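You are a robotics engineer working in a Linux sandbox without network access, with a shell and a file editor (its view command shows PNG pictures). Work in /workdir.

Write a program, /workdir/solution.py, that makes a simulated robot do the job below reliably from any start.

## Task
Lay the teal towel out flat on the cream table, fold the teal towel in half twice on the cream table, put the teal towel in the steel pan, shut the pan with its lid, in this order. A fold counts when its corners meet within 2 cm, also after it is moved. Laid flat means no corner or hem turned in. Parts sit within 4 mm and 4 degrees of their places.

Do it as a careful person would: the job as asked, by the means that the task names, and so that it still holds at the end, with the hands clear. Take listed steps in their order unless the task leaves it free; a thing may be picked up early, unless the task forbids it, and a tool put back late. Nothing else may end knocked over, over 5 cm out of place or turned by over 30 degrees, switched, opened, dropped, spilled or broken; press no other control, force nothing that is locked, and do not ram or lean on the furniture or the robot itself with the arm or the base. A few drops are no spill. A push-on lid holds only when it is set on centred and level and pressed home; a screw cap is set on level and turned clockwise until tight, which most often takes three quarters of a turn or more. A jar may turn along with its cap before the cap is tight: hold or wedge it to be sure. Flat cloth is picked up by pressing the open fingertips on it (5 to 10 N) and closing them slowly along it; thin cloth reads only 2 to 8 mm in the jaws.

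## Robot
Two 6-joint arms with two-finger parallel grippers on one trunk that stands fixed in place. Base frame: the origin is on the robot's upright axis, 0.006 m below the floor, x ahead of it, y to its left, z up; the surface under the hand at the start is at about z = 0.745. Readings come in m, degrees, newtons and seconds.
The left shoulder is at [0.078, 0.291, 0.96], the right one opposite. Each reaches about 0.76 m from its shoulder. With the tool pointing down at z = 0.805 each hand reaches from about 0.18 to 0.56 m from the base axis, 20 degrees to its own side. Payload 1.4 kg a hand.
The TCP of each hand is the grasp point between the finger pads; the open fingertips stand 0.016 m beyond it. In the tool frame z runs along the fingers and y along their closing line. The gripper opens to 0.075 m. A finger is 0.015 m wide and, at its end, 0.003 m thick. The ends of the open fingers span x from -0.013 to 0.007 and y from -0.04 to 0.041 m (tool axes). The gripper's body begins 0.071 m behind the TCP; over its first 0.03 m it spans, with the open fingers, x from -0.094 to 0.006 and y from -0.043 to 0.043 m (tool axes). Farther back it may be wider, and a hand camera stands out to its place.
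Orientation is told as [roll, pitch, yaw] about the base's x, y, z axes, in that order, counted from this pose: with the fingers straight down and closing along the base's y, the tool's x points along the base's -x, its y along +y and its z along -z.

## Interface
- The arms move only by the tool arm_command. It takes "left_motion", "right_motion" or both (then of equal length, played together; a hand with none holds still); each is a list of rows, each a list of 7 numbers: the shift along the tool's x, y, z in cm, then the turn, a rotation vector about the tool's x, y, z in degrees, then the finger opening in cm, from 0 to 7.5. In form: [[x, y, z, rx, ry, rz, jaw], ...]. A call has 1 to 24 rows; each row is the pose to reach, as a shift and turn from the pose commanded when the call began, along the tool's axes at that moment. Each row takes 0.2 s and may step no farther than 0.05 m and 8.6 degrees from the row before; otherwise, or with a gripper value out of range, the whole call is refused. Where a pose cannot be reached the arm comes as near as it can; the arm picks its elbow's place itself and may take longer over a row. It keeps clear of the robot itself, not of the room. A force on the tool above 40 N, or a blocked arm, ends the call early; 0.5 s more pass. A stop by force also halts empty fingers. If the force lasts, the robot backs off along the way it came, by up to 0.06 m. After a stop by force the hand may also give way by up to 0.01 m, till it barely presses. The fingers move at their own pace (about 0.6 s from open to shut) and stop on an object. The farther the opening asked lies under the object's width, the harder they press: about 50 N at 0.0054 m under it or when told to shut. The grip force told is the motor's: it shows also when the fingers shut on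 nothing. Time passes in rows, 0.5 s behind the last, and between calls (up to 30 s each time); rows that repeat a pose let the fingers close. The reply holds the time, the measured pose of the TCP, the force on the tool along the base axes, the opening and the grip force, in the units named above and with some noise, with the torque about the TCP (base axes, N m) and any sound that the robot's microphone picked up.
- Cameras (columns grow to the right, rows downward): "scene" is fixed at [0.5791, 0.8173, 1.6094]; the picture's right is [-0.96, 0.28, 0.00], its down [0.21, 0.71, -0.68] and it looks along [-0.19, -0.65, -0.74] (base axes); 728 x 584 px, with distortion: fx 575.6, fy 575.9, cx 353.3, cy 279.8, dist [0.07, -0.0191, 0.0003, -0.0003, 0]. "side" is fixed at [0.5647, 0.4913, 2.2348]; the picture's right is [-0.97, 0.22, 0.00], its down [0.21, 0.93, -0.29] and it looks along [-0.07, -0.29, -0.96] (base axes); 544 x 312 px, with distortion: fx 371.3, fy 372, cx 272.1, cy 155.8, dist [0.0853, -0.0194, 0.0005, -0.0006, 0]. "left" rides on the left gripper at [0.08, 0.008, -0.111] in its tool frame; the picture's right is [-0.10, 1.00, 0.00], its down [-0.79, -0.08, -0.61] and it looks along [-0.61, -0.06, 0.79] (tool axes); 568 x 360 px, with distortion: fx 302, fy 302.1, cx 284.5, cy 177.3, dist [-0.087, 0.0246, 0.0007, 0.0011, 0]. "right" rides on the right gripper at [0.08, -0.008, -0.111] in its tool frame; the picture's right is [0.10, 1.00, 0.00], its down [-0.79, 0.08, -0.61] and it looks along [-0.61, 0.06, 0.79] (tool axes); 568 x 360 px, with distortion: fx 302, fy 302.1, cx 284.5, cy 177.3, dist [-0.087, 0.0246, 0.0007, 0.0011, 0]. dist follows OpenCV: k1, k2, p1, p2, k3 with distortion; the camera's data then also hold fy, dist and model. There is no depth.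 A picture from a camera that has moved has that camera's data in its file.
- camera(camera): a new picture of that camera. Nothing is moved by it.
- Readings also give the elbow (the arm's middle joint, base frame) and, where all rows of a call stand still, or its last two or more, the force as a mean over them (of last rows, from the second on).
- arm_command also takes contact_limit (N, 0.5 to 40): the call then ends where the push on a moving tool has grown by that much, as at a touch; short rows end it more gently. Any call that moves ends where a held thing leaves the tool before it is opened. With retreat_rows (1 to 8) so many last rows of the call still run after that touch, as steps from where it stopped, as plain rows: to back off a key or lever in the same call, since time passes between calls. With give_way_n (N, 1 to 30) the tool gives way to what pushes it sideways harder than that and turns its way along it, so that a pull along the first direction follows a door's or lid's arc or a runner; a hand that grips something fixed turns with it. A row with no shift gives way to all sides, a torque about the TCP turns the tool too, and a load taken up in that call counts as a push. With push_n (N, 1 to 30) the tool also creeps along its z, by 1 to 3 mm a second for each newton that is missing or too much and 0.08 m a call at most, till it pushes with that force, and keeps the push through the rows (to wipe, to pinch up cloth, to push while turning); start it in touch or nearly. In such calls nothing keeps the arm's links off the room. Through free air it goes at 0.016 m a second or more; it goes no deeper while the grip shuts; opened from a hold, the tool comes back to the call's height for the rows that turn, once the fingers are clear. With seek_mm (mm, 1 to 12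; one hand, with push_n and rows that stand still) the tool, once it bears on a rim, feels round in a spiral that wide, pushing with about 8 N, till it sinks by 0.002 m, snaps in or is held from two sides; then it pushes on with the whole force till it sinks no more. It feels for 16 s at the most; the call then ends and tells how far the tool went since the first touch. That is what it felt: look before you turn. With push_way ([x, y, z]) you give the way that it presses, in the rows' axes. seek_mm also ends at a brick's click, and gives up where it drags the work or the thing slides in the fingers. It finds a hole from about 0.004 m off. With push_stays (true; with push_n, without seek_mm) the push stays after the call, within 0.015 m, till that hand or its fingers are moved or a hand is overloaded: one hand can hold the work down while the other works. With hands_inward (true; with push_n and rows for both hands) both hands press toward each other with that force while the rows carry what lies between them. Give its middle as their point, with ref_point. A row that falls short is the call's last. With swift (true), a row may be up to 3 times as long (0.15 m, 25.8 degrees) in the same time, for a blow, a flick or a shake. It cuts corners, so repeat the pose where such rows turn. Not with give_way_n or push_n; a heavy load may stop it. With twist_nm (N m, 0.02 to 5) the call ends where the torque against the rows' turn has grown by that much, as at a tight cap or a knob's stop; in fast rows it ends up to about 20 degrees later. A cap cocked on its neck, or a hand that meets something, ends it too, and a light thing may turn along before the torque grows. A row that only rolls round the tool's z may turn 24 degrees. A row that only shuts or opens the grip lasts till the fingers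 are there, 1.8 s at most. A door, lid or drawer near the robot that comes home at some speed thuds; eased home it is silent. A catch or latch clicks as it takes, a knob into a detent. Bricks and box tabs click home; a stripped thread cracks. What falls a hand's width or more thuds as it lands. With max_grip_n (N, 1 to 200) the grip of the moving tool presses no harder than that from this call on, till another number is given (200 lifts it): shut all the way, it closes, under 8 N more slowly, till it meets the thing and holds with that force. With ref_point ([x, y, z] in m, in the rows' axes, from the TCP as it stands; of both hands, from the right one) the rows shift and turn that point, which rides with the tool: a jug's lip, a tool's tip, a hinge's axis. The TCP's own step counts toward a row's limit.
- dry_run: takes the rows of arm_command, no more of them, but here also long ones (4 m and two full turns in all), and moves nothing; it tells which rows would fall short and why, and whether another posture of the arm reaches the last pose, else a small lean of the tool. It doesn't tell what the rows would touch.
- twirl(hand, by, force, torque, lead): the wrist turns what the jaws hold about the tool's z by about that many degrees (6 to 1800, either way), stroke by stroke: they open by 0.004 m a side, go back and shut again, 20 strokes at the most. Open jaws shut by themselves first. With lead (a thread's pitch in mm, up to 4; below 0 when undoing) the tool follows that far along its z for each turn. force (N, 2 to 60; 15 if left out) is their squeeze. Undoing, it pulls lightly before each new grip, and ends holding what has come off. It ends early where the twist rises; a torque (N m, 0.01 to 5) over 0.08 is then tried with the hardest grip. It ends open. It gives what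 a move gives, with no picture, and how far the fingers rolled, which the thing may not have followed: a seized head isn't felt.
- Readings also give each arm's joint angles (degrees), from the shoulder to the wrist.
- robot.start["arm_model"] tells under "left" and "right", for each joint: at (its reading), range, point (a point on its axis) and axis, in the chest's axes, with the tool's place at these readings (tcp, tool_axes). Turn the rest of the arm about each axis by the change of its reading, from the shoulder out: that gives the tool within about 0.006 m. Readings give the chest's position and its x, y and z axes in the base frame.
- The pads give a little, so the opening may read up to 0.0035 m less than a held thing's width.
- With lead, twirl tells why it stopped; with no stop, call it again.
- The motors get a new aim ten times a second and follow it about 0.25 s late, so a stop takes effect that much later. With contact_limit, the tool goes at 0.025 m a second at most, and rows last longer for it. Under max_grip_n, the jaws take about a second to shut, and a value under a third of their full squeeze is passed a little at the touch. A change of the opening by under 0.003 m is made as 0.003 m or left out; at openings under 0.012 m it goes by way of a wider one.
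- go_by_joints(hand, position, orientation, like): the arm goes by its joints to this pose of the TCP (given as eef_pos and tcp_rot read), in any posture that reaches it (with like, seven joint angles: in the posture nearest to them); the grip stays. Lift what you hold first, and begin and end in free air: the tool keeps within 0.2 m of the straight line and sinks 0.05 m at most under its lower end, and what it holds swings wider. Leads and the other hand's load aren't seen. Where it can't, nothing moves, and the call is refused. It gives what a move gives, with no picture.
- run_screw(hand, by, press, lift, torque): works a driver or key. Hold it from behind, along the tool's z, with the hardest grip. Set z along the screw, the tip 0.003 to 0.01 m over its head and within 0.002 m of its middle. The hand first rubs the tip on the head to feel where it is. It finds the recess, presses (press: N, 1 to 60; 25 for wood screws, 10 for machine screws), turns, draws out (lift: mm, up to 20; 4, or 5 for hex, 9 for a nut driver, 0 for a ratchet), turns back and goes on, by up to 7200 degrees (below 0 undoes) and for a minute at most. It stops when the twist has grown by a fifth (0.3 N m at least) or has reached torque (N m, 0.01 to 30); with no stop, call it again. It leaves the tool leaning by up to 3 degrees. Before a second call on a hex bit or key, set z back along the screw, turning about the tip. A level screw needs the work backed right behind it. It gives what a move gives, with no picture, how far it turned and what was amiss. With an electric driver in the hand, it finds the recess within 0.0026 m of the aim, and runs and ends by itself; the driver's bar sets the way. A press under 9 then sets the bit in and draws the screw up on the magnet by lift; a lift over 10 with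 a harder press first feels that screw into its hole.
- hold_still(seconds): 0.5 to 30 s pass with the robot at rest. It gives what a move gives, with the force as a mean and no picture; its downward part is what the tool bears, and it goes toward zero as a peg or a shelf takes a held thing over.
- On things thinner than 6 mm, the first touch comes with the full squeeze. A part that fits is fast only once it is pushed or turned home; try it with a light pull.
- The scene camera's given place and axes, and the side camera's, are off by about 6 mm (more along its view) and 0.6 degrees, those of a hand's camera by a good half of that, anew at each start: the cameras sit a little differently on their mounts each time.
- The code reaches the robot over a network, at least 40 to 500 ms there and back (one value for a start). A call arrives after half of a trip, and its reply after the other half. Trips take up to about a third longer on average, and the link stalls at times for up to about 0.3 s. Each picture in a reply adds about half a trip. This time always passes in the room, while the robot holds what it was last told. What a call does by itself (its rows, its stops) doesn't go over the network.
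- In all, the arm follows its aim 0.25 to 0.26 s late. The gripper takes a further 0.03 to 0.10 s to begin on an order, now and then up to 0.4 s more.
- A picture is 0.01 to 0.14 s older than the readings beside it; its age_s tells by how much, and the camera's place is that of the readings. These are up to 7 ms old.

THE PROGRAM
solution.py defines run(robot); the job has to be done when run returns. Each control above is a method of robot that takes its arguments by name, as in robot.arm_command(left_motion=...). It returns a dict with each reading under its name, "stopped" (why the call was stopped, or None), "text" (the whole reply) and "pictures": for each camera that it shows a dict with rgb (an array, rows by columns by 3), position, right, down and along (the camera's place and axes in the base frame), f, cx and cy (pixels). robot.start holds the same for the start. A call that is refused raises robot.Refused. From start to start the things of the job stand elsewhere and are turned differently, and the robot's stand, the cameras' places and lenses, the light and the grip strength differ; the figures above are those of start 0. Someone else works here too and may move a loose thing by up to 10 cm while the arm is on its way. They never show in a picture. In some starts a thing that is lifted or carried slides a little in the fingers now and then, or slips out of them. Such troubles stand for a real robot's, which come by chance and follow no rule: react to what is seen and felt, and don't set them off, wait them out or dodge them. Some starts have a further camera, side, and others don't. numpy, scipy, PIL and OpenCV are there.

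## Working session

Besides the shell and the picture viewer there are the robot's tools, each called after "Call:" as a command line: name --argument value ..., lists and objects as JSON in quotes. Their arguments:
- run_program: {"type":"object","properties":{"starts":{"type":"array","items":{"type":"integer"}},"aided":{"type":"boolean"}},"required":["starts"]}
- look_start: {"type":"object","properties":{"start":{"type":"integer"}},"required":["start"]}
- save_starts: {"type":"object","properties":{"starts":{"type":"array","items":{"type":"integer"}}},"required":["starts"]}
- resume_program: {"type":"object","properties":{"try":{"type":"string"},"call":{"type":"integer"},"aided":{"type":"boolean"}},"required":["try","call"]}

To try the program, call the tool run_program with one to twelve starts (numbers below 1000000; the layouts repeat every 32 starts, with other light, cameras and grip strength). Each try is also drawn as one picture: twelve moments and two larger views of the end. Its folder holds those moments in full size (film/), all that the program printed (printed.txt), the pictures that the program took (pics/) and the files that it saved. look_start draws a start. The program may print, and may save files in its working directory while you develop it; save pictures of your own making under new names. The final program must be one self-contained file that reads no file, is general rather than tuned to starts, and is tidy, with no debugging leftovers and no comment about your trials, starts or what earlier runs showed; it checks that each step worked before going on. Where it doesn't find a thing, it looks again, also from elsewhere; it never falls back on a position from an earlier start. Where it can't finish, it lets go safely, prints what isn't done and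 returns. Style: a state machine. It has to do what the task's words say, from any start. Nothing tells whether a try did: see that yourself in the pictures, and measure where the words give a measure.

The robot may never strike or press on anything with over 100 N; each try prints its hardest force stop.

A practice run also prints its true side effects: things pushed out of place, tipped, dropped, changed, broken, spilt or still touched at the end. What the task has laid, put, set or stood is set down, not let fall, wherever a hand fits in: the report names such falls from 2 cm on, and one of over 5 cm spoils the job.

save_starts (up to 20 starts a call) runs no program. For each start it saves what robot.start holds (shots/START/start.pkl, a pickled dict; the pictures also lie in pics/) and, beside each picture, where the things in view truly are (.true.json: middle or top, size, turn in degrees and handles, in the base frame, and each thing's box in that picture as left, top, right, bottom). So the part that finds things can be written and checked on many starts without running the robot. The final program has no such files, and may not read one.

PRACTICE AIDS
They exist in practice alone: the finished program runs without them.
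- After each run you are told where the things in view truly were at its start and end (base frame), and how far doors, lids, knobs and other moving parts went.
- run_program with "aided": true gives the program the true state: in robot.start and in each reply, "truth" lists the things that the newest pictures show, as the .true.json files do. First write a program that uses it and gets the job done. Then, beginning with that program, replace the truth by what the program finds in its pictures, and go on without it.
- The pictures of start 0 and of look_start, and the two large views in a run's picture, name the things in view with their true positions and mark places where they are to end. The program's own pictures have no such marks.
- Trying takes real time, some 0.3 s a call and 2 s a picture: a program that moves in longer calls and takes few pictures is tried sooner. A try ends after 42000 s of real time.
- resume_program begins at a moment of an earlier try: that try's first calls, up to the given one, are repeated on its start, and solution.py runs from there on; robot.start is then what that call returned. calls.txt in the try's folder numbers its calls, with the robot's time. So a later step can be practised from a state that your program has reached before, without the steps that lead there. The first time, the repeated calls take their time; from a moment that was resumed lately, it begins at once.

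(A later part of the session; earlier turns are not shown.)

```bash
cd /workdir && cat src/80_job.py
```

```text
# ---------------------------------------------------------------- the job

class State(Enum):
    CALIBRATE = auto()
    CLEAR_SITE = auto()
    INSPECT = auto()
    GRAB = auto()
    TAKE_TAIL = auto()
    HAND_OVER = auto()
    STRETCH = auto()
    TAKE_FLAP = auto()
    TAKE_HEM = auto()
    LAY_OUT = auto()
    SMOOTH = auto()
    FOLD_ONCE = auto()
    FOLD_AGAIN = auto()
    STOW = auto()
    CHECK_PAN = auto()
    FETCH_LID = auto()
    SHUT_PAN = auto()
    CHECK_LID = auto()
    RECOVER = auto()
    DONE = auto()


class Job:
    """The state machine. Each state is the method of its name, which gives the next state."""

    MOST_VISITS = 30

    def __init__(self, robot):
        self.body = Body(robot)
        self.scene = Scene(self.body)
        self.hands = Hands(self.body, self.scene)
        self.lid = Lid(self.body, self.scene, self.hands)
        self.state = State.CALIBRATE
        self.visits = Counter()
        self.site = None          # where the towel is worked on
        self.shape = None         # the towel as it was last inspected
        self.folds = 0            # how many folds it should have
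        self.holder = None        # the hand that has held it longer
        self.hang = 0.0           # how far it hung from that hand
        self.tails = 0            # how many lowest corners were taken since it was picked up
        self.hem = 1              # which of its long sides is held: 1 the far one, -1 the near one
        self.corner = None        # where the corners of the lower layers lay at the second fold
        self.missed = []          # where the towel was last tried to be picked up
        self.smoothed = self.stowed = False

    def run(self):
        while self.state is not State.DONE and self.visits[self.state] < self.MOST_VISITS:
            self.visits[self.state] += 1
            try:
                self.state = getattr(self, self.state.name.lower())()
            except StepFailed as failure:
                print(f"{self.state.name}: {failure}")
                self.state = State.RECOVER

    # ---- helpers

    def both(self, *steps):
        """Ways for both hands from steps of (x on the site, height, span between the hands)."""
        return {hand: self.site.to_base([[x, SIDE[hand] * span / 2, height] for x, height, span in steps]) for hand in HANDS}

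    def pointing(self, degrees):
        """Yaws that make held corners point outward, by that angle from straight ahead."""
        return {hand: self.site.yaw + SIDE[hand] * degrees * DEG + self.hands.corner_yaw[hand] for hand in HANDS}

    def outline(self, pictures, height, whole=False):
        return Outline(pictures, self.scene.table_z + height, self.site.p, 0.65, whole)

    def hanging_length(self, hand):
        """How far the towel hangs down from a hand: to the lowest place where no camera sees past it."""
        body, tip, other = self.body, self.body.tip(hand), OTHER[hand]
        body.travel({other: np.r_[bearing(tip - SHOULDER[other]), WATCHING]}, JAW_OPEN)
        body.wait(1.0)
        pictures, grid = [body.look(name) for name in ("scene", other)], plan_grid(tip, 0, 0.12, 0.008)
        for drop in np.arange(0.52, 0.15, -0.005):
            pixels = [picture.project(at_height(grid, tip[2] - drop)) for picture in pictures]
            teal = np.array([sample(picture.towel, where) > 0 for picture, where in zip(pictures, pixels)])
            hidden = np.array([sample(picture.hidden, where, 1.0) > 0 for picture, where in zip(pictures, pixels)])
            if np.sum(teal.any(axis=0) & (teal | hidden).all(axis=0)) >= 4:
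                dbg("hang", mm(drop), mm(tip - true_corners()[true_corners()[:, 2].argmin()]))
                return drop + 0.01
        raise StepFailed("the towel doesn't hang from the hand")

    # ---- states: getting ready

    def calibrate(self):
        self.scene.calibrate()
        return State.CLEAR_SITE

    def clear_site(self):
        """Choose where to work, and move the lid aside if it is in the way."""
        scene = self.scene
        picture = scene.overview((scene.places["lid"].p + scene.places["pan"].p) / 2)
        self.site = choose_site(scene.table, scene.places["pan"])
        move = self.lid.plan_parking(self.site, self.outline([picture], 0.025, whole=True))
        if move is None:
            return State.INSPECT
        self.lid.shift(move)
        return State.CLEAR_SITE

    def inspect(self):
        """See how the towel lies, and decide from that what comes next."""
        scene, site = self.scene, self.site
        pictures = [scene.overview(site.p)]
        if self.folds < 2:
            pictures += [scene.view(hand, site.to_base([-0.03, SIDE[hand] * 0.14, 0]), 0.4) for hand in HANDS]
        else:
            pictures += [scene.view("right", self.corner, 0.3)]
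        self.shape = shape = Shape(scene.survey(pictures, CLOTH / 2 * 2 ** self.folds, site.p), site.yaw)
        dbg_shape(shape)
        self.folds = next((folds for folds in range(self.folds, 0, -1) if shape.is_neat(folds)), 0)
        if self.folds:
            return State.FOLD_AGAIN if self.folds == 1 else State.STOW
        if length(choose_site(scene.table, scene.places["pan"]).p - site.p) > 0.025:
            return State.CLEAR_SITE
        if abs(shape.yaw - site.yaw) < 20 * DEG:
            if not self.smoothed and shape.outline.area > 0.112 and min(shape.widths) < 0.285:
                return State.SMOOTH
            if shape.is_neat(0):
                return State.FOLD_ONCE
        return State.TAKE_HEM if abs(shape.yaw - site.yaw) < 45 * DEG and shape.open_hem() else State.GRAB

    # ---- states: spreading the towel

    def grab(self):
        """Pinch the heap where it sticks out and a hand gets at it easily; failing that, anywhere."""
        outline, hands = self.shape.outline, self.hands
        tips = [outline.tip(heading(angle)) for angle in np.arange(0, 360, 30) * DEG]
        inner = [(spot, None) for spot in outline.cells[::len(outline.cells) // 40 + 1] if outline.angle_at(spot, 0.025) > 6]

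        def cost(option):
            hand, (spot, out) = option
            crowding = max(0.0, 0.06 - abs(outside(self.scene.places["pan"], OUTER_HALF, spot)))
            overhang = max(0.0, outside(self.scene.table, TABLE_HALF, spot) + 0.02)
            return (0.1 * outline.angle_at(spot) + (out is None) + abs(length(spot - SHOULDER[hand][:2]) - 0.36)
                    + 5 * (crowding + overhang + max(0.0, 0.26 - spot[0]))
                    + 0.6 * sum(length(spot - tried) < 0.05 for tried in self.missed))

        for hand, (spot, out) in sorted(itertools.product(HANDS, tips + inner), key=cost):
            if hands.gets_at(hand, spot if out is None else spot - 0.04 * out):
                self.missed.append(spot)
                self.body.travel({OTHER[hand]: rest_posture(OTHER[hand], 10 * DEG)})
                if out is None:
                    hands.pinch_spot(hand, spot)
                else:
                    hands.pinch_tip(hand, spot, out)
                self.holder, self.tails, self.missed = hand, 0, []
                return State.TAKE_TAIL
        raise StepFailed("the towel is out of reach")

    def take_tail(self):
        """Let the towel hang, trail its lowest corner out on the table, and pinch that with the other hand."""
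        body, site, hand, other = self.body, self.site, self.holder, OTHER[self.holder]
        side, shoulder = SIDE[hand], SHOULDER[hand][:2]
        homeward = np.clip(-side * site.p[1] - 0.03, 0, 0.12)
        start, end = site.to_base([[-0.04, side * (y + homeward), 0] for y in (-0.17, 0.2)])[:, :2]
        start = shoulder + (start - shoulder) * min(1.0, 0.6 / length(start - shoulder))
        way, middle = unit(end - start), 0.65 * start + 0.35 * end
        self.hands.carry({hand: [body.tip(hand) + UP * 0.05] + [at_height(middle, site.p[2] + z) for z in (0.36, 0.57)]},
                         0.5, self.pointing(135))
        self.hang = self.hanging_length(hand)
        body.travel({other: rest_posture(other, 15 * DEG)})
        travel = np.linspace(0, length(end - start), 4)
        heights = np.sqrt(np.maximum((self.hang + np.array([0.04, -0.03, -0.035, -0.035])) ** 2 - travel ** 2, 0.12 ** 2))
        path = np.column_stack([start + travel[:, None] * way, site.p[2] + heights])
        self.hands.carry({hand: np.vstack([path, at_height(end, site.p[2] + min(heights[-1], 0.19))])}, 0.6)
        outline = self.outline([self.scene.view(other, start + 0.08 * way, 0.33)], CLOTH, whole=True)
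        self.hands.pinch_lone_tip(other, *outline.tip(-way))
        self.tails += 1
        return State.STRETCH if self.hang > 0.45 or self.tails > 1 else State.HAND_OVER

    def hand_over(self):
        """Go on with the corner just taken, and give up the older grip."""
        old, new = self.holder, OTHER[self.holder]
        side = SIDE[old]
        self.hands.carry({new: self.site.to_base([[-0.04, -side * 0.05, 0.36]]),
                          old: self.site.to_base([[-0.04, side * 0.15, 0.36 - 0.4 * self.hang]])}, yaws=self.pointing(135))
        self.hands.let_go({old: self.site.axes @ [0, side * 0.09, 0.03]})
        self.body.travel({old: rest_posture(old, 10 * DEG)}, JAW_OPEN)
        self.holder = new
        return State.TAKE_TAIL

    def stretch(self):
        """Pull the towel taut between the hands: the span tells whether they hold opposite corners."""
        self.hands.carry(self.both((-0.06, 0.28, 0.3), (-0.11, 0.3, 0.36)), yaws=self.pointing(110))
        span = self.hands.tighten(0.55)
        dbg("span", span)
        if span > 0.465:
            return State.TAKE_FLAP
        return State.HAND_OVER if self.tails < 5 else State.RECOVER

    def take_flap(self):
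        """Lay the towel down along its diagonal, and move one hand to the corner of the half that lies on top."""
        body, site = self.body, self.site
        span = length(body.tip("left") - body.tip("right"))
        self.hands.carry(self.both((-0.13, 0.25, span), (-0.03, 0.18, span), (0.14, 0.04, span)))
        pictures = [body.look(name) for name in HANDS + ("scene",)]
        outline, ends = self.outline(pictures, CLOTH), {hand: body.tip(hand)[:2] for hand in HANDS}
        along = unit(ends["left"] - ends["right"])
        outs = {hand: unit(leftward(along) + SIDE[hand] * 0.25 * along) for hand in HANDS}
        tips = {hand: sum(ends.values()) / 2 + 0.185 * leftward(along) + SIDE[hand] * 0.097 * along for hand in HANDS}
        for hand in HANDS:
            with suppress(StepFailed):
                corner = outline.corner(outs[hand], tips[hand], 0.08)
                if np.all(length(outline.cut_off - corner) > 0.012):
                    tips[hand] = corner

        def contrast(hand):
            way = unit(ends[OTHER[hand]] - SIDE[hand] * 0.03 * along - tips[hand])
            return sum(hem_contrast(p, site.p[2] + 1.5 * CLOTH, tips[hand] + 0.14 * way, tips[hand] + 0.24 * way) for p in pictures)

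        hand = max(HANDS, key=contrast)
        dbg("contrast", np.array([contrast(h) for h in HANDS], float))
        self.hands.let_go({hand: site.axes @ [0, SIDE[hand] * 0.03, 0.1]})
        self.hands.pinch_tip(hand, tips[hand], outs[hand])
        self.hem = -1
        return State.LAY_OUT

    def take_hem(self):
        """Pinch both corners of a long side that lies open."""
        self.hem = self.shape.open_hem()
        for hand in HANDS:
            out = unit(self.hem * self.shape.across + SIDE[hand] * self.shape.along)
            self.hands.pinch_tip(hand, self.shape.corners[self.hem, SIDE[hand]], out)
        return State.LAY_OUT

    def lay_out(self):
        """Let the towel hang from a long side, draw it out over the table, and smooth the held corners."""
        hands, hem = self.hands, self.hem
        hands.carry(self.both((0, 0.2, 0.31), (0.03 - 0.14 * hem, 0.34, 0.33)), 0.6, self.pointing(90 - 45 * hem))
        span = hands.tighten(0.47)
        dbg("span", span)
        if not 0.33 < span < 0.43:
            raise StepFailed("the hands don't hold a long side")
        steps = ((-0.19, 0.29), (-0.08, 0.24), (0, 0.185), (0.085, 0.1), (0.15, 0.02))
        hands.carry(self.both(*[(0.035 + x * hem, height, span) for x, height in steps]), 0.5)
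        hands.put_down({hand: (self.site.axes @ [hem * 0.03, SIDE[hand] * 0.025, 0])[:2] for hand in HANDS})
        self.smoothed = False
        return State.INSPECT

    def smooth(self):
        """Draw the corners of one long side outward, which takes the last ridges out."""
        shape = self.shape
        side = 1 if self.site.from_base(at_height(shape.centre, 0))[0] < 0.01 else -1
        self.hands.smooth({hand: shape.corners[side, SIDE[hand]] - 0.022 * (side * shape.across + SIDE[hand] * shape.along) for hand in HANDS},
                          {hand: 0.035 * side * shape.across + 0.012 * SIDE[hand] * shape.along for hand in HANDS})
        self.smoothed = True
        return State.INSPECT

    # ---- states: folding

    def fold_once(self):
        """Lift the towel by the middles of its short sides, so that it hangs doubled, and draw it down on the table."""
        body, hands, corners = self.body, self.hands, self.shape.corners
        for hand in HANDS:
            hands.pinch_middle(hand, corners[-1, SIDE[hand]], corners[1, SIDE[hand]], 0.0135 - 0.0015 * SIDE[hand])
        span = length(body.tip("left") - body.tip("right"))
        hands.carry(self.both((0.02, 0.12, span), (0.07, 0.2, span)), 0.5,
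                    {hand: self.site.yaw - SIDE[hand] * np.pi / 2 for hand in HANDS})
        span = hands.tighten(0.46)
        steps = ((0.11, 0.14), (0.04, 0.115), (-0.03, 0.08), (-0.1, 0.04), (-0.15, 0.012))
        hands.carry(self.both(*[(x, height, span) for x, height in steps]), 0.4)
        hands.let_go({hand: self.site.axes @ [0, SIDE[hand] * 0.01, 0.1] for hand in HANDS})
        self.folds = 1
        return State.INSPECT

    def plan_second_fold(self, out):
        """The left hand's grip, and how far it has to drag the towel for both hands to work at its right end."""
        z, inward = self.scene.table_z, leftward(out)
        left_end, right_end = (self.shape.corners[1, j] + inward * EndGrip.FROM_CORNER for j in (1, -1))
        for lean in np.array([0, 5, -5, 10, 15, 20, 25, 30]) * DEG:
            grip, next_grip = EndGrip("left", lean), EndGrip("right", lean)
            drags = [drag for drag in np.arange(0, 0.36, 0.01)
                     if self.hands.fits("left", tip_pose(at_height(right_end + out * drag, z + 0.02), grip.axes(bearing(out), -20)), 0.045)
                     and all(self.hands.fits("right", pose, JAW_OPEN) for pose in next_grip.closing(right_end + out * drag, -out, z))]
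            if len(drags) > 2 and all(self.hands.fits("left", pose, JAW_OPEN) for pose in grip.closing(left_end, out, z)):
                return grip, np.mean(drags)
        raise StepFailed("the towel lies out of reach for the second fold")

    def fold_again(self):
        """Lay the left end of the doubled towel on its right end."""
        body, hands, corners = self.body, self.hands, self.shape.corners
        out = unit(corners[1, 1] - corners[1, -1])
        inward, angle = leftward(out), bearing(out)
        grip, drag = self.plan_second_fold(out)

        def right_corner(near):
            return self.outline([body.look("right")], 1.5 * CLOTH).corner(-out - inward, near, 0.1)

        self.scene.view("right", corners[1, -1] + 0.03 * out, 0.3)
        corner, edge = hands.take_end(grip, corners[1, 1], out, 2)
        before = right_corner(corners[1, -1])
        start = body.tip("left")[:2]
        taut = (start + out * 0.04, 0.02, angle, grip.TILT)
        hands.carry_end(grip, [(start, 0.025, angle, grip.TILT), taut], 0.5)
        depth = (edge + right_corner(before) - before - body.tip("left")[:2]) @ out
        top = (corners[1, -1] + inward * grip.FROM_CORNER + out * (drag + 0.3), 0.21, angle, 0)
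        hands.carry_end(grip, [taut, (0.7 * taut[0] + 0.3 * top[0], 0.11, angle, 15), top], 0.5)
        target = corners[1, -1] + out * drag
        target = self.outline([self.scene.view("right", target, 0.3)], 1.5 * CLOTH).corner(-out - inward, target, 0.12)
        dbg("fold2", grip, drag, "depth", depth, "aside", (start - corner) @ inward, "target", target, target - corners[1, -1] - out * drag, true_corners())
        body.travel({"right": rest_posture("right", 10 * DEG)})
        goal = target + inward * ((start - corner) @ inward) + out * np.clip(depth, 0.015, 0.05)
        hands.carry_end(grip, [top] + [(goal + out * way, height, angle, tilt) for way, height, tilt in
                                       ((0.12, 0.14, -8), (0.04, 0.07, -16), (0.005, 0.035, -20), (0, 0.02, -20))], 0.4)
        body.move({"left": [(body.aimed_pose("left").shifted(at_height(-0.02 * out, 0)), 0.045), (None, 0.045)]}, 0.25)
        hands.carry_end(grip, [(goal - out * way, height, angle, tilt) for way, height, tilt in
                               ((0.02, 0.02, -20), (0.05, 0.024, -8), (0.05, 0.11, 0))], 0.3)
        self.folds, self.corner = 2, target
        return State.INSPECT

    # ---- states: the pan

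    def plan_stowing(self, out, pan):
        """The right hand's grip, and the last step of its way into the pan."""
        hands, z = self.hands, self.scene.table_z
        edge = self.shape.corners[1, -1] - leftward(out) * EndGrip.FROM_CORNER
        square = bearing(pan.p - SHOULDER["right"]) - np.pi / 2
        options = itertools.product(range(-20, 36, 5), (20, 15, 25, 10, 30, 0), (0.016, 0.026, 0.036), (0.07, 0.056),
                                    [square + wrap(pan.yaw + quarter - square) for quarter in (-np.pi / 2, np.pi / 2)])
        for lean, tilt, height, way, angle in sorted(options, key=lambda o: (
                abs(o[0]) + 0.7 * abs(o[1] - 20) + 1000 * o[2] - 200 * o[3] + abs(o[4] - square))):
            grip = EndGrip("right", lean * DEG)
            spot = pan.p[:2] + way * heading(angle) + (TOWEL_HALF[0] / 2 - grip.FROM_CORNER) * leftward(heading(angle))
            if (hands.fits("right", tip_pose(at_height(spot, z + height), grip.axes(angle, tilt)), 0.04)
                    and all(hands.fits("right", pose, JAW_OPEN) for pose in grip.closing(edge, out, z))):
                return grip, (spot, height, angle, tilt)
        raise StepFailed("the hand finds no way from the towel into the pan")

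    def stow(self):
        """Carry the folded towel by its open end, and lay it down along the pan."""
        body, hands, out = self.body, self.hands, -self.shape.along
        body.travel({"left": rest_posture("left", 30 * DEG)})
        pan = self.scene.find("pan")
        grip, (spot, height, angle, tilt) = self.plan_stowing(out, pan)
        dbg("stow", grip, spot, height, angle / DEG, tilt)
        hands.take_end(grip, self.shape.corners[1, -1], out, 4)
        dbg_end("up", bearing(out))
        start, first, way = body.tip("right")[:2], bearing(out), heading(angle)
        middle = spot - way * ((spot - pan.p[:2]) @ way)
        over = (middle - 0.05 * way, 0.28, angle, 0)
        hands.carry_end(grip, [(start, 0.025, first, grip.TILT), (start - 0.01 * out, 0.12, first, 22),
                               (start, 0.27, first, 12), over], 0.5)
        if not self.scene.locate("pan", [body.look("scene")]) or length(self.scene.places["pan"].p - pan.p) > 0.015:
            dbg("pan moved?")
        dbg_end("hang", angle)
        hands.carry_end(grip, [over, (middle - 0.125 * way, 0.2, angle, 0), (middle - 0.065 * way, 0.15, angle, 0),
                               (spot - 0.055 * way, 0.08, angle, tilt / 2), (spot, height, angle, tilt)], 0.5)
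        pose = body.aimed_pose("right")
        body.move({"right": [(pose.shifted(at_height(along * way, up)), 0.04) for along, up in
                             ((-0.008, 0.007), (-0.008, 0.007), (0.012, 0.01), (0.04, 0.06))]}, 0.25)
        hands.carry({"right": [body.tip("right") + UP * 0.08]})
        dbg_end("laid", angle)
        return State.CHECK_PAN

    def check_pan(self):
        self.scene.find("pan")
        self.stowed = True
        return State.FETCH_LID

    def fetch_lid(self):
        """Bring the lid to where one hand can take it to the pan with ease."""
        self.scene.find("lid")
        direct = self.lid.plan_to_pan()
        if direct and (direct.cost < 0.8 or direct.hand == self.scene.nearer_hand(direct.goal.p)):
            return State.SHUT_PAN
        self.lid.shift(self.lid.plan_relay())
        return State.FETCH_LID

    def shut_pan(self):
        self.body.travel({"left": rest_posture("left", 30 * DEG)})
        self.scene.find("pan")
        move = self.lid.plan_to_pan()
        if move is None:
            return State.FETCH_LID
        self.lid.shut(move)
        return State.CHECK_LID

    def check_lid(self):
        seat = self.lid.seat()
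        self.scene.view("right", seat.p, 0.42), self.scene.view("left", seat.p, 0.45)
        self.scene.clear_view(seat.p[None])
        self.body.look("scene")
        dbg_final()
        return State.DONE

    # ---- states: when something went wrong

    def recover(self):
        """Put down what is held, and draw the arms in."""
        body, hands = self.body, self.hands
        with suppress(StepFailed):
            self.put_back([hand for hand in HANDS if hands.holds(hand)])
        for hand in HANDS:
            with suppress(StepFailed):
                hands.let_go({hand: UP * max(0.01, self.scene.table_z + 0.16 - body.tip(hand)[2])})
        for hand in HANDS:
            body.draw_in(hand)
        if self.scene.table is None:
            return State.CALIBRATE
        return State.CLEAR_SITE if self.folds == 0 else State.INSPECT

    def put_back(self, holding):
        """Lay the towel down on the site."""
        if holding:
            hands, top = self.hands, 0.3 if len(holding) == 2 else 0.45
            ways = self.both((-0.02, top, 0.24), (0.02, 0.03, 0.24))
            if len(holding) == 1:
                ways = self.both((0, top, -0.2), (0, 0.03, 0.26))
            hands.carry({hand: np.vstack([self.body.tip(hand) + UP * 0.05, ways[hand]]) for hand in holding}, 0.5)


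def run(robot):
    Job(robot).run()
```

```bash
cd /workdir && cat src/75_lid.py src/35_outline.py src/32_table.py
```

```text
# ---------------------------------------------------------------- handling the lid

@dataclass
class LidMove:
    """One hand takes the lid by its knob with this grip and sets it down at the goal."""
    cost: float
    hand: str
    grip: Pose
    goal: Pose


class Lid:
    """Moving the lid about the table and onto the pan."""

    KNOB_HEIGHT, LIP_HEIGHT, LIFT = 0.032, 0.005, 0.018
    KNOB_WIDTHS = (0.014, 0.036)

    def __init__(self, body, scene, hands):
        self.body, self.scene, self.hands = body, scene, hands

    def knob_pose(self, place, yaw, lean):
        return Pose(place.p + UP * self.KNOB_HEIGHT, tool_axes(place.yaw + yaw * DEG, lean * DEG))

    def grips(self, place):
        """How awkward each grip (hand, yaw on the lid, lean; in degrees) is that can be made at a place."""
        found = {}
        for hand, yaw, lean in itertools.product(HANDS, range(0, 360, 15), range(0, 49, 8)):
            pose = self.knob_pose(place, yaw, lean)
            if (all(self.body.reaches(hand, pose.shifted(UP * rise), 5 * DEG) for rise in (-0.01, 0.04))
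                    and self.scene.gap_to_things(pose, JAW_OPEN, ["pan"]) > 0.008):
                sway, roll = np.abs(posture_for(hand, pose)[4:])
                found[hand, yaw, lean] = lean * DEG + 0.5 * sway + 0.1 * roll
        return found

    def plan(self, place, goal, here, there):
        """The easiest move between two places with these grips; a half turn of the lid makes no difference."""
        moves = [(cost + there[hand, (yaw + flip) % 360, lean] + 0.1 * abs(wrap(goal.yaw + flip * DEG - place.yaw)),
                  hand, yaw, lean, flip)
                 for (hand, yaw, lean), cost in here.items() for flip in (0, 180) if (hand, (yaw + flip) % 360, lean) in there]
        if not moves:
            return None
        cost, hand, yaw, lean, flip = min(moves)
        return LidMove(cost, hand, self.knob_pose(place, yaw, lean), level_pose(goal.p, goal.p[2], goal.yaw + flip * DEG))

    def plan_parking(self, site, towel):
        """A move that takes the lid away from the site; None if it is as well placed as it can be."""
        scene, lid = self.scene, self.scene.places["lid"]
        centre, size, angle = cv2.minAreaRect((1000 * towel.cells).astype(np.float32))
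        heap = (level_pose(np.array(centre) / 1000, 0, angle * DEG), np.array(size) / 2000)

        def costs(centres, twist):
            rim = centres[:, None] + border((0, 0), lid.yaw + twist, OUTER_HALF)
            to_site, to_edge = outside(site, TOWEL_HALF, rim).min(axis=1), -outside(scene.table, TABLE_HALF, rim).max(axis=1)
            lacks = [(4, 0.025 - to_site), (1, 0.11 - to_site), (1.5, 0.015 - to_edge), (10, -0.04 - to_edge),
                     (0.05, length(centres - lid.p[:2])), (0.3, length(centres - SHOULDER["left"][:2]) - 0.43)]
            free = np.minimum(outside(*heap, rim), outside(scene.places["pan"], OUTER_HALF, rim)).min(axis=1) > 0.01
            return sum(weight * np.maximum(lack, 0) for weight, lack in lacks) + 0.02 * abs(twist), free

        grid = plan_grid(SHOULDER["left"], 0, 0.64, 0.015).reshape(-1, 2)
        grid = grid[(length(grid - SHOULDER["left"][:2]) < 0.62) & (outside(scene.table, TABLE_HALF, grid) < -0.07)]
        options = []
        for twist in np.arange(-90, 90, 7.5) * DEG:
            cost, free = costs(grid, twist)
            options += [(value, *point, twist) for value, point in zip(cost[free], grid[free])]
        as_it_is, here = costs(lid.p[None, :2], 0.0)[0][0], self.grips(lid)
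        for cost, x, y, twist in sorted(options)[:160:4]:
            if cost > as_it_is - 0.035:
                break
            goal = level_pose((x, y), scene.table_z, lid.yaw + twist)
            move = self.plan(lid, goal, here, self.grips(goal))
            if move:
                return move
        return None

    def seat(self):
        """Where the lid is when it shuts the pan."""
        return self.scene.places["pan"].shifted(UP * (FRAMES["pan"].height - self.LIP_HEIGHT))

    def plan_to_pan(self):
        lid = self.scene.places["lid"]
        return self.plan(lid, self.seat(), self.grips(lid), self.grips(self.seat()))

    def plan_relay(self):
        """A move to between the hands, which leaves the lid turned as the next move wants it."""
        scene, lid, seat = self.scene, self.scene.places["lid"], self.seat()
        centres = plan_grid((0.45, 0.05), 0, 0.3, 0.01).reshape(-1, 2)
        here, on_pan = self.grips(lid), self.grips(seat)
        options = []
        for yaw in seat.yaw + np.arange(0, 180, 15) * DEG:
            rim = centres[:, None] + border((0, 0), yaw, OUTER_HALF)
            free = centres[(outside(seat, OUTER_HALF, centres) > 0.21) & (centres[:, 0] > 0.36)
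                           & (outside(scene.table, TABLE_HALF, rim).max(axis=1) < 0)]
            goal = level_pose(free[length(free - [0.3, -0.02]).argmin()], scene.table_z, yaw)
            there = self.grips(goal)
            first, second = self.plan(lid, goal, here, there), self.plan(goal, seat, there, on_pan)
            if first:
                options.append((first.cost + 3 * (second.cost if second else 10), first))
        if not options:
            raise StepFailed("the lid is out of reach")
        return min(options, key=lambda option: option[0])[1]

    def take(self, move):
        """Grip the knob and lift the lid a little; gives the lid's pose in the hand."""
        body, hand, lid = self.body, move.hand, self.scene.places["lid"]
        above = body.reaching_pose(hand, move.grip.to_base(TIP) + UP * 0.1, move.grip.axes)
        body.travel({hand: posture_for(hand, above), OTHER[hand]: rest_posture(OTHER[hand], 40 * DEG)}, JAW_OPEN)
        if not self.scene.locate("lid", [body.look(hand)]) or length(self.scene.places["lid"].p - lid.p) > 0.02:
            raise StepFailed("the lid has been moved")
        grip = move.grip.shifted(self.scene.places["lid"].p - lid.p)
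        lid = level_pose(self.scene.places["lid"].p, lid.p[2], lid.yaw + wrap(self.scene.places["lid"].yaw - lid.yaw, np.pi))
        body.sink(hand, grip, 0.06, (0.045, 0.025, 0.01, 0.0))
        body.look(hand)
        body.play({hand: [(None, 0.035), (None, 0.0), (None, 0.0)]}, max_grip_n=50)
        if not self.KNOB_WIDTHS[0] < body.opening(hand) < self.KNOB_WIDTHS[1]:
            raise StepFailed("the fingers missed the lid's knob")
        held = body.pose(hand).inverse() @ lid
        body.look(hand)
        self.hands.guide({hand: [body.aimed_pose(hand).shifted(UP * (self.LIFT + 0.005))]}, 0.3)
        return self.in_hand(hand, held)

    def in_hand(self, hand, held):
        """The lid's pose in the hand, as the hand's camera sees it now."""
        picture, pose = self.body.look(hand), self.body.pose(hand)
        place, share = refine_place([picture], "lid", pose @ held, (14, 8, 4, 3), free=True)
        dbg_lid("in_hand", place, share, pose @ held)
        return pose.inverse() @ place if share > self.scene.LIKELY else held

    def swing(self, hand, held, goal, heights):
        """Carry the lid level to over the goal, at these heights over the table on the way."""
        body = self.body
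        start = body.aimed_pose(hand) @ held
        ends = [posture_for(hand, place @ held.inverse()) for place in (start, goal)]
        rough = (ends[1][0] - ends[1][5]) - (ends[0][0] - ends[0][5])
        twist = rough + wrap(goal.yaw - start.yaw - rough)
        poses = []
        for share, height in zip(np.linspace(0, 1, len(heights)), heights):
            pose = level_pose(start.p + share * (goal.p - start.p), self.scene.table_z + height, start.yaw + share * twist) @ held.inverse()
            outward = unit(at_height(pose.p - SHOULDER[hand], 0))
            detours = (pose.shifted(outward * way) for way in sorted(np.arange(-0.1, 0.2, 0.01), key=abs))
            poses.append(next((p for p in detours if body.reaches(hand, p)), pose))
        self.hands.guide({hand: poses}, 0.5)

    def release(self, hand):
        body = self.body
        body.play({hand: [(None, body.opening(hand) + 0.006), (None, 0.06), (None, 0.06)]})
        for rise in (0.05, 0.06):
            pose = body.aimed_pose(hand)
            body.move({hand: [(body.reaching_pose(hand, pose.to_base(TIP) + UP * rise, pose.axes), None)]}, 0.4)

    def shift(self, move):
        """Move the lid to another place on the table."""
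        held = self.take(move)
        self.swing(move.hand, held, move.goal, [self.LIFT + 0.005] * 12)
        self.scene.places["lid"] = move.goal
        held = self.in_hand(move.hand, held)
        self.body.play({move.hand: [(move.goal.shifted(-0.003 * UP) @ held.inverse(), None)]}, 0.15)
        self.release(move.hand)

    def shut(self, move):
        """Take the lid over the pan, line it up by what the cameras see, and press it on."""
        body, scene, hand = self.body, self.scene, move.hand
        held = self.take(move)
        scene.view(OTHER[hand], move.goal.p, 0.45), body.look("scene")
        self.swing(hand, held, move.goal, [0.085] * 10)
        for height in (0.03, 0.015):
            held = self.in_hand(hand, held)
            body.sink(hand, move.goal @ held.inverse(), None, (height,) * 2)
            body.look(hand), body.look(OTHER[hand]), body.look("scene")
            dbg_lid("over", move.goal, 0, body.pose(hand) @ held)
        body.play({hand: [(body.aimed_pose(hand).shifted(-0.014 * UP), None)]}, 0.15)
        body.look(hand)
        dbg_lid("on", move.goal, 0, body.pose(hand) @ held)
        self.release(hand)


# ---------------------------------------------------------------- finding the towel

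CLOTH = 0.005


class Outline:
    """Where the towel covers a level plane, as some pictures show it."""

    CELL = 0.002

    def __init__(self, pictures, z, centre, reach, whole=False):
        self.grid = plan_grid(centre, 0, reach, self.CELL)
        teal = bare = np.zeros(self.grid.shape[:2], bool)
        for picture in pictures:
            pixels = picture.project(at_height(self.grid, z))
            covered = sample(picture.towel, pixels) > 0.5
            teal = teal | covered
            bare = bare | (~covered & (sample(cv2.dilate(picture.hidden, disc(4)), pixels, 1.0) == 0))
        teal &= ~bare
        labels, _ = ndimage.label(cv2.dilate(teal.astype(np.uint8), disc(3)))
        sizes = np.bincount(labels[teal], minlength=labels.max() + 1)
        self.mask = teal & (sizes[labels] >= max(60, sizes.max() * whole))
        self.cells = self.grid[self.mask]
        self.rim = self.grid[self.mask & ndimage.binary_dilation(bare & ~ndimage.binary_fill_holes(self.mask))]
        self.cut_off = self.grid[self.mask & ndimage.binary_dilation(~teal & ~bare, iterations=2)]
        self.area = len(self.cells) * self.CELL ** 2
        if len(self.rim) < 10:
            raise StepFailed("the towel wasn't seen")

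    def around(self, point, radius):
        return self.cells[length(self.cells - point[:2]) < radius]

    def corner(self, out, near=None, radius=0.06):
        """The point that sticks out farthest that way."""
        cells = self.cells if near is None else self.around(near, radius)
        if len(cells) < 40:
            raise StepFailed("the towel isn't where it was expected")
        reach = cells @ unit(out)
        return cells[reach > reach.max() - 0.003].mean(axis=0) + 0.002 * unit(out)

    def tip(self, out, near=None, radius=0.07):
        """A corner, and the way in which it points."""
        for _ in range(2):
            near, radius = self.corner(out, near, radius), 0.045
            out = unit(near - self.around(near, radius).mean(axis=0))
        return near, out

    def angle_at(self, corner, radius=0.04):
        return 2 * len(self.around(corner, radius)) * (self.CELL / radius) ** 2

    def edge(self, out, near):
        """Where the towel ends, going that way through a point."""
        aside, ahead = ((self.cells - near) @ np.column_stack([leftward(out), out])).T
        ahead = ahead[(np.abs(aside) < 0.01) & (np.abs(ahead) < 0.06)]
        if len(ahead) < 20:
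            raise StepFailed("the towel isn't where it was expected")
        return near + out * np.sort(ahead)[-5]


class Shape:
    """An outline taken as a rectangle. Its corners go by (1 far or -1 near, 1 left or -1 right)."""

    def __init__(self, outline, yaw):
        self.outline = outline
        centre, size, angle = cv2.minAreaRect((1000 * outline.cells).astype(np.float32))
        self.centre, self.size = np.array(centre) / 1000, np.sort(size) / 1000
        self.yaw = yaw + wrap((angle + 90 * (size[0] > size[1])) * DEG - yaw, np.pi)
        self.across, self.along = heading(self.yaw), leftward(heading(self.yaw))
        self.corners = {(i, j): outline.corner(i * self.across + j * self.along)
                        for i, j in ((1, 1), (-1, 1), (-1, -1), (1, -1))}
        self.angles = {key: outline.angle_at(corner) for key, corner in self.corners.items()}
        ring = np.array(list(self.corners.values()))
        following = np.roll(ring, -1, axis=0)
        self.widths, self.lengths = length(following - ring).reshape(2, 2).T
        self.raggedness = np.percentile(segment_distance(outline.rim[:, None], ring, following).min(axis=1), 99)

    def is_neat(self, folds):
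        """Whether this is the towel lying flat, after so many folds. Only the far corners are then its own."""
        widths, lengths, area = (((0.278, 0.32), (0.425, 0.475), 0.124), ((0.115, 0.165), (0.42, 0.475), 0.06),
                                 ((0.115, 0.175), (0.19, 0.25), 0.029))[folds]
        own = [angle for (side, _), angle in self.angles.items() if side == 1 or not folds]
        return (widths[0] < min(self.widths) and self.size[0] < widths[1] and self.outline.area > area
                and lengths[0] < min(self.lengths) and self.size[1] < lengths[1]
                and max(own) < 122 * DEG and self.raggedness < (0.025 if folds else 0.018))

    def open_hem(self):
        """The long side (1 far, -1 near) that lies best spread out, with both its corners free; None if neither."""
        def flaw(side):
            span = length(self.corners[side, 1] - self.corners[side, -1])
            return max(abs(span - 0.44) / 0.05, *(abs(self.angles[side, j] - 88 * DEG) / (35 * DEG) for j in (1, -1)))

        side = min((-1, 1), key=lambda side: flaw(side) + 0.15 * side)
        return side if flaw(side) < 1 and self.outline.area > 0.085 else None


def hem_contrast(picture, z, start, end):
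    """How clearly a hem that lies on other cloth shows, roughly along this line."""
    cloth = np.where(cv2.erode(picture.towel, disc(2)) > 0, picture.grey, np.float32(np.nan))
    share, across = np.linspace(0, 1, 50)[:, None, None], leftward(unit(end - start))
    best = 0.0
    for slant in np.arange(-0.03, 0.031, 0.002):
        aside = np.arange(-0.04, 0.04, 0.001)[:, None] + slant * (share - 0.5)
        strip = sample(cloth, picture.project(at_height(start + share * (end - start) + aside * across, z)), np.nan)
        dips = np.nan_to_num(np.clip(strip[:, :-6] + strip[:, 6:] - 2 * strip[:, 3:-3], -0.25, 0.25))
        best = max(best, dips.mean(axis=0).max())
    return best


# ---------------------------------------------------------------- finding the table and a place to work

TOWEL_HALF = np.array([0.15, 0.225])


def table_votes(picture, points, places):
    """For each point: 1 if the picture shows the table's colour there, -1 if another, 0 if it can't tell."""
    covered = cv2.dilate(picture.hidden | picture.towel, disc(4))
    pixels = picture.project(points)
    for name, place in places.items():
        corners = place.to_base(np.vstack([box_corners(box) for box in SOLIDS[name]]))
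        if picture.camera.from_base(corners)[:, 2].min() > 0.05:
            cv2.fillConvexPoly(covered, cv2.convexHull(picture.project(corners).astype(np.int32)), 1)
    seen = sample(covered, pixels, 1.0) == 0
    beside = seen & (np.min([outside(place, OUTER_HALF, points) for place in places.values()], axis=0) < 0.06)
    if beside.sum() < 20:
        return np.zeros(seen.shape)
    colour = np.log(sample(picture.smooth, pixels) + 4)
    colour -= np.median(colour[beside], axis=0)
    return seen * np.where((colour.mean(axis=-1) > -0.7) & (np.ptp(colour, axis=-1) < 0.12), 1.0, -1.0)


def find_table(pictures, places):
    """The rectangle that covers most of the table's colour; far off, where a wall may look alike, it counts little."""
    z = places["lid"].p[2]
    grid = plan_grid((0.4, 0), 0, 1.0, 0.0125)
    votes = np.clip(sum(table_votes(picture, at_height(grid, z), places) for picture in pictures), -2, 2)
    votes[(votes < 0) & np.all(np.abs(grid) < DECK[1, :2] + 0.03, axis=-1)] = 0
    middle = (places["lid"].p + places["pan"].p) / 2
    behind = (grid - middle[:2]) @ leftward(unit(places["pan"].p - middle)) > 0.1
    cells, weights = grid[votes != 0], (votes * np.where(behind & (votes > 0), 0.02, 1))[votes != 0]
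    cell, best = 0.005, (-np.inf, None)
    for angle in bearing(places["lid"].p - middle) + np.arange(-140, -40) * DEG:
        frame = level_pose(middle, z, angle)
        counts, steps, _ = np.histogram2d(*frame.from_base(at_height(cells, z))[:, :2].T,
                                          np.arange(-1.2, 1.2, cell), weights=weights)
        _, top, _, (column, row) = cv2.minMaxLoc(cv2.blur(counts, (2 * TABLE_HALF[::-1] / cell).round().astype(int).tolist()))
        if top > best[0]:
            best = (top, level_pose(frame.to_base([steps[row], steps[column], 0]), z, angle))
    return best[1]


def choose_site(table, pan):
    """Where to spread the towel (x across it, y along it): in easy reach, clear of the pan, with room for the lid."""
    centres = plan_grid((0.45, 0.05), 0, 0.3, 0.01)[:, 24:42].reshape(-1, 2)
    best = (np.inf, None)
    for yaw in np.arange(-40, 41, 5) * DEG:
        rim = centres[:, None] + np.vstack([border((0, 0), yaw, TOWEL_HALF), border((0, 0), yaw, TOWEL_HALF / 2)[::4]])
        to_pan, to_edge = outside(pan, OUTER_HALF, rim).min(axis=1), -outside(table, TABLE_HALF, rim).max(axis=1)
        to_lid = TABLE_HALF[1] - 2 * OUTER_HALF[0] - table.from_base(at_height(rim, 0))[..., 1].max(axis=1)
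        lacks = [(10, 0.03 - to_pan), (1, 0.06 - to_pan), (10, 0.015 - to_edge), (2, 0.04 - to_edge),
                 (4, 0.03 - to_lid), (0.7, 0.08 - to_lid), (5, 0.265 - rim[..., 0].min(axis=1)),
                 (0.3, centres[:, 0] - 0.42), (0.3, np.abs(centres[:, 1] - 0.02))]
        for hand in HANDS:
            hem = centres + SIDE[hand] * TOWEL_HALF[1] * leftward(heading(yaw))
            lacks.append((2, length(hem - SHOULDER[hand][:2]) - 0.43))
        cost = sum(weight * np.maximum(lack, 0) for weight, lack in lacks) + 0.2 * abs(yaw)
        if cost.min() < best[0]:
            best = (cost.min(), level_pose(centres[cost.argmin()], table.p[2], yaw))
    return best[1]
```

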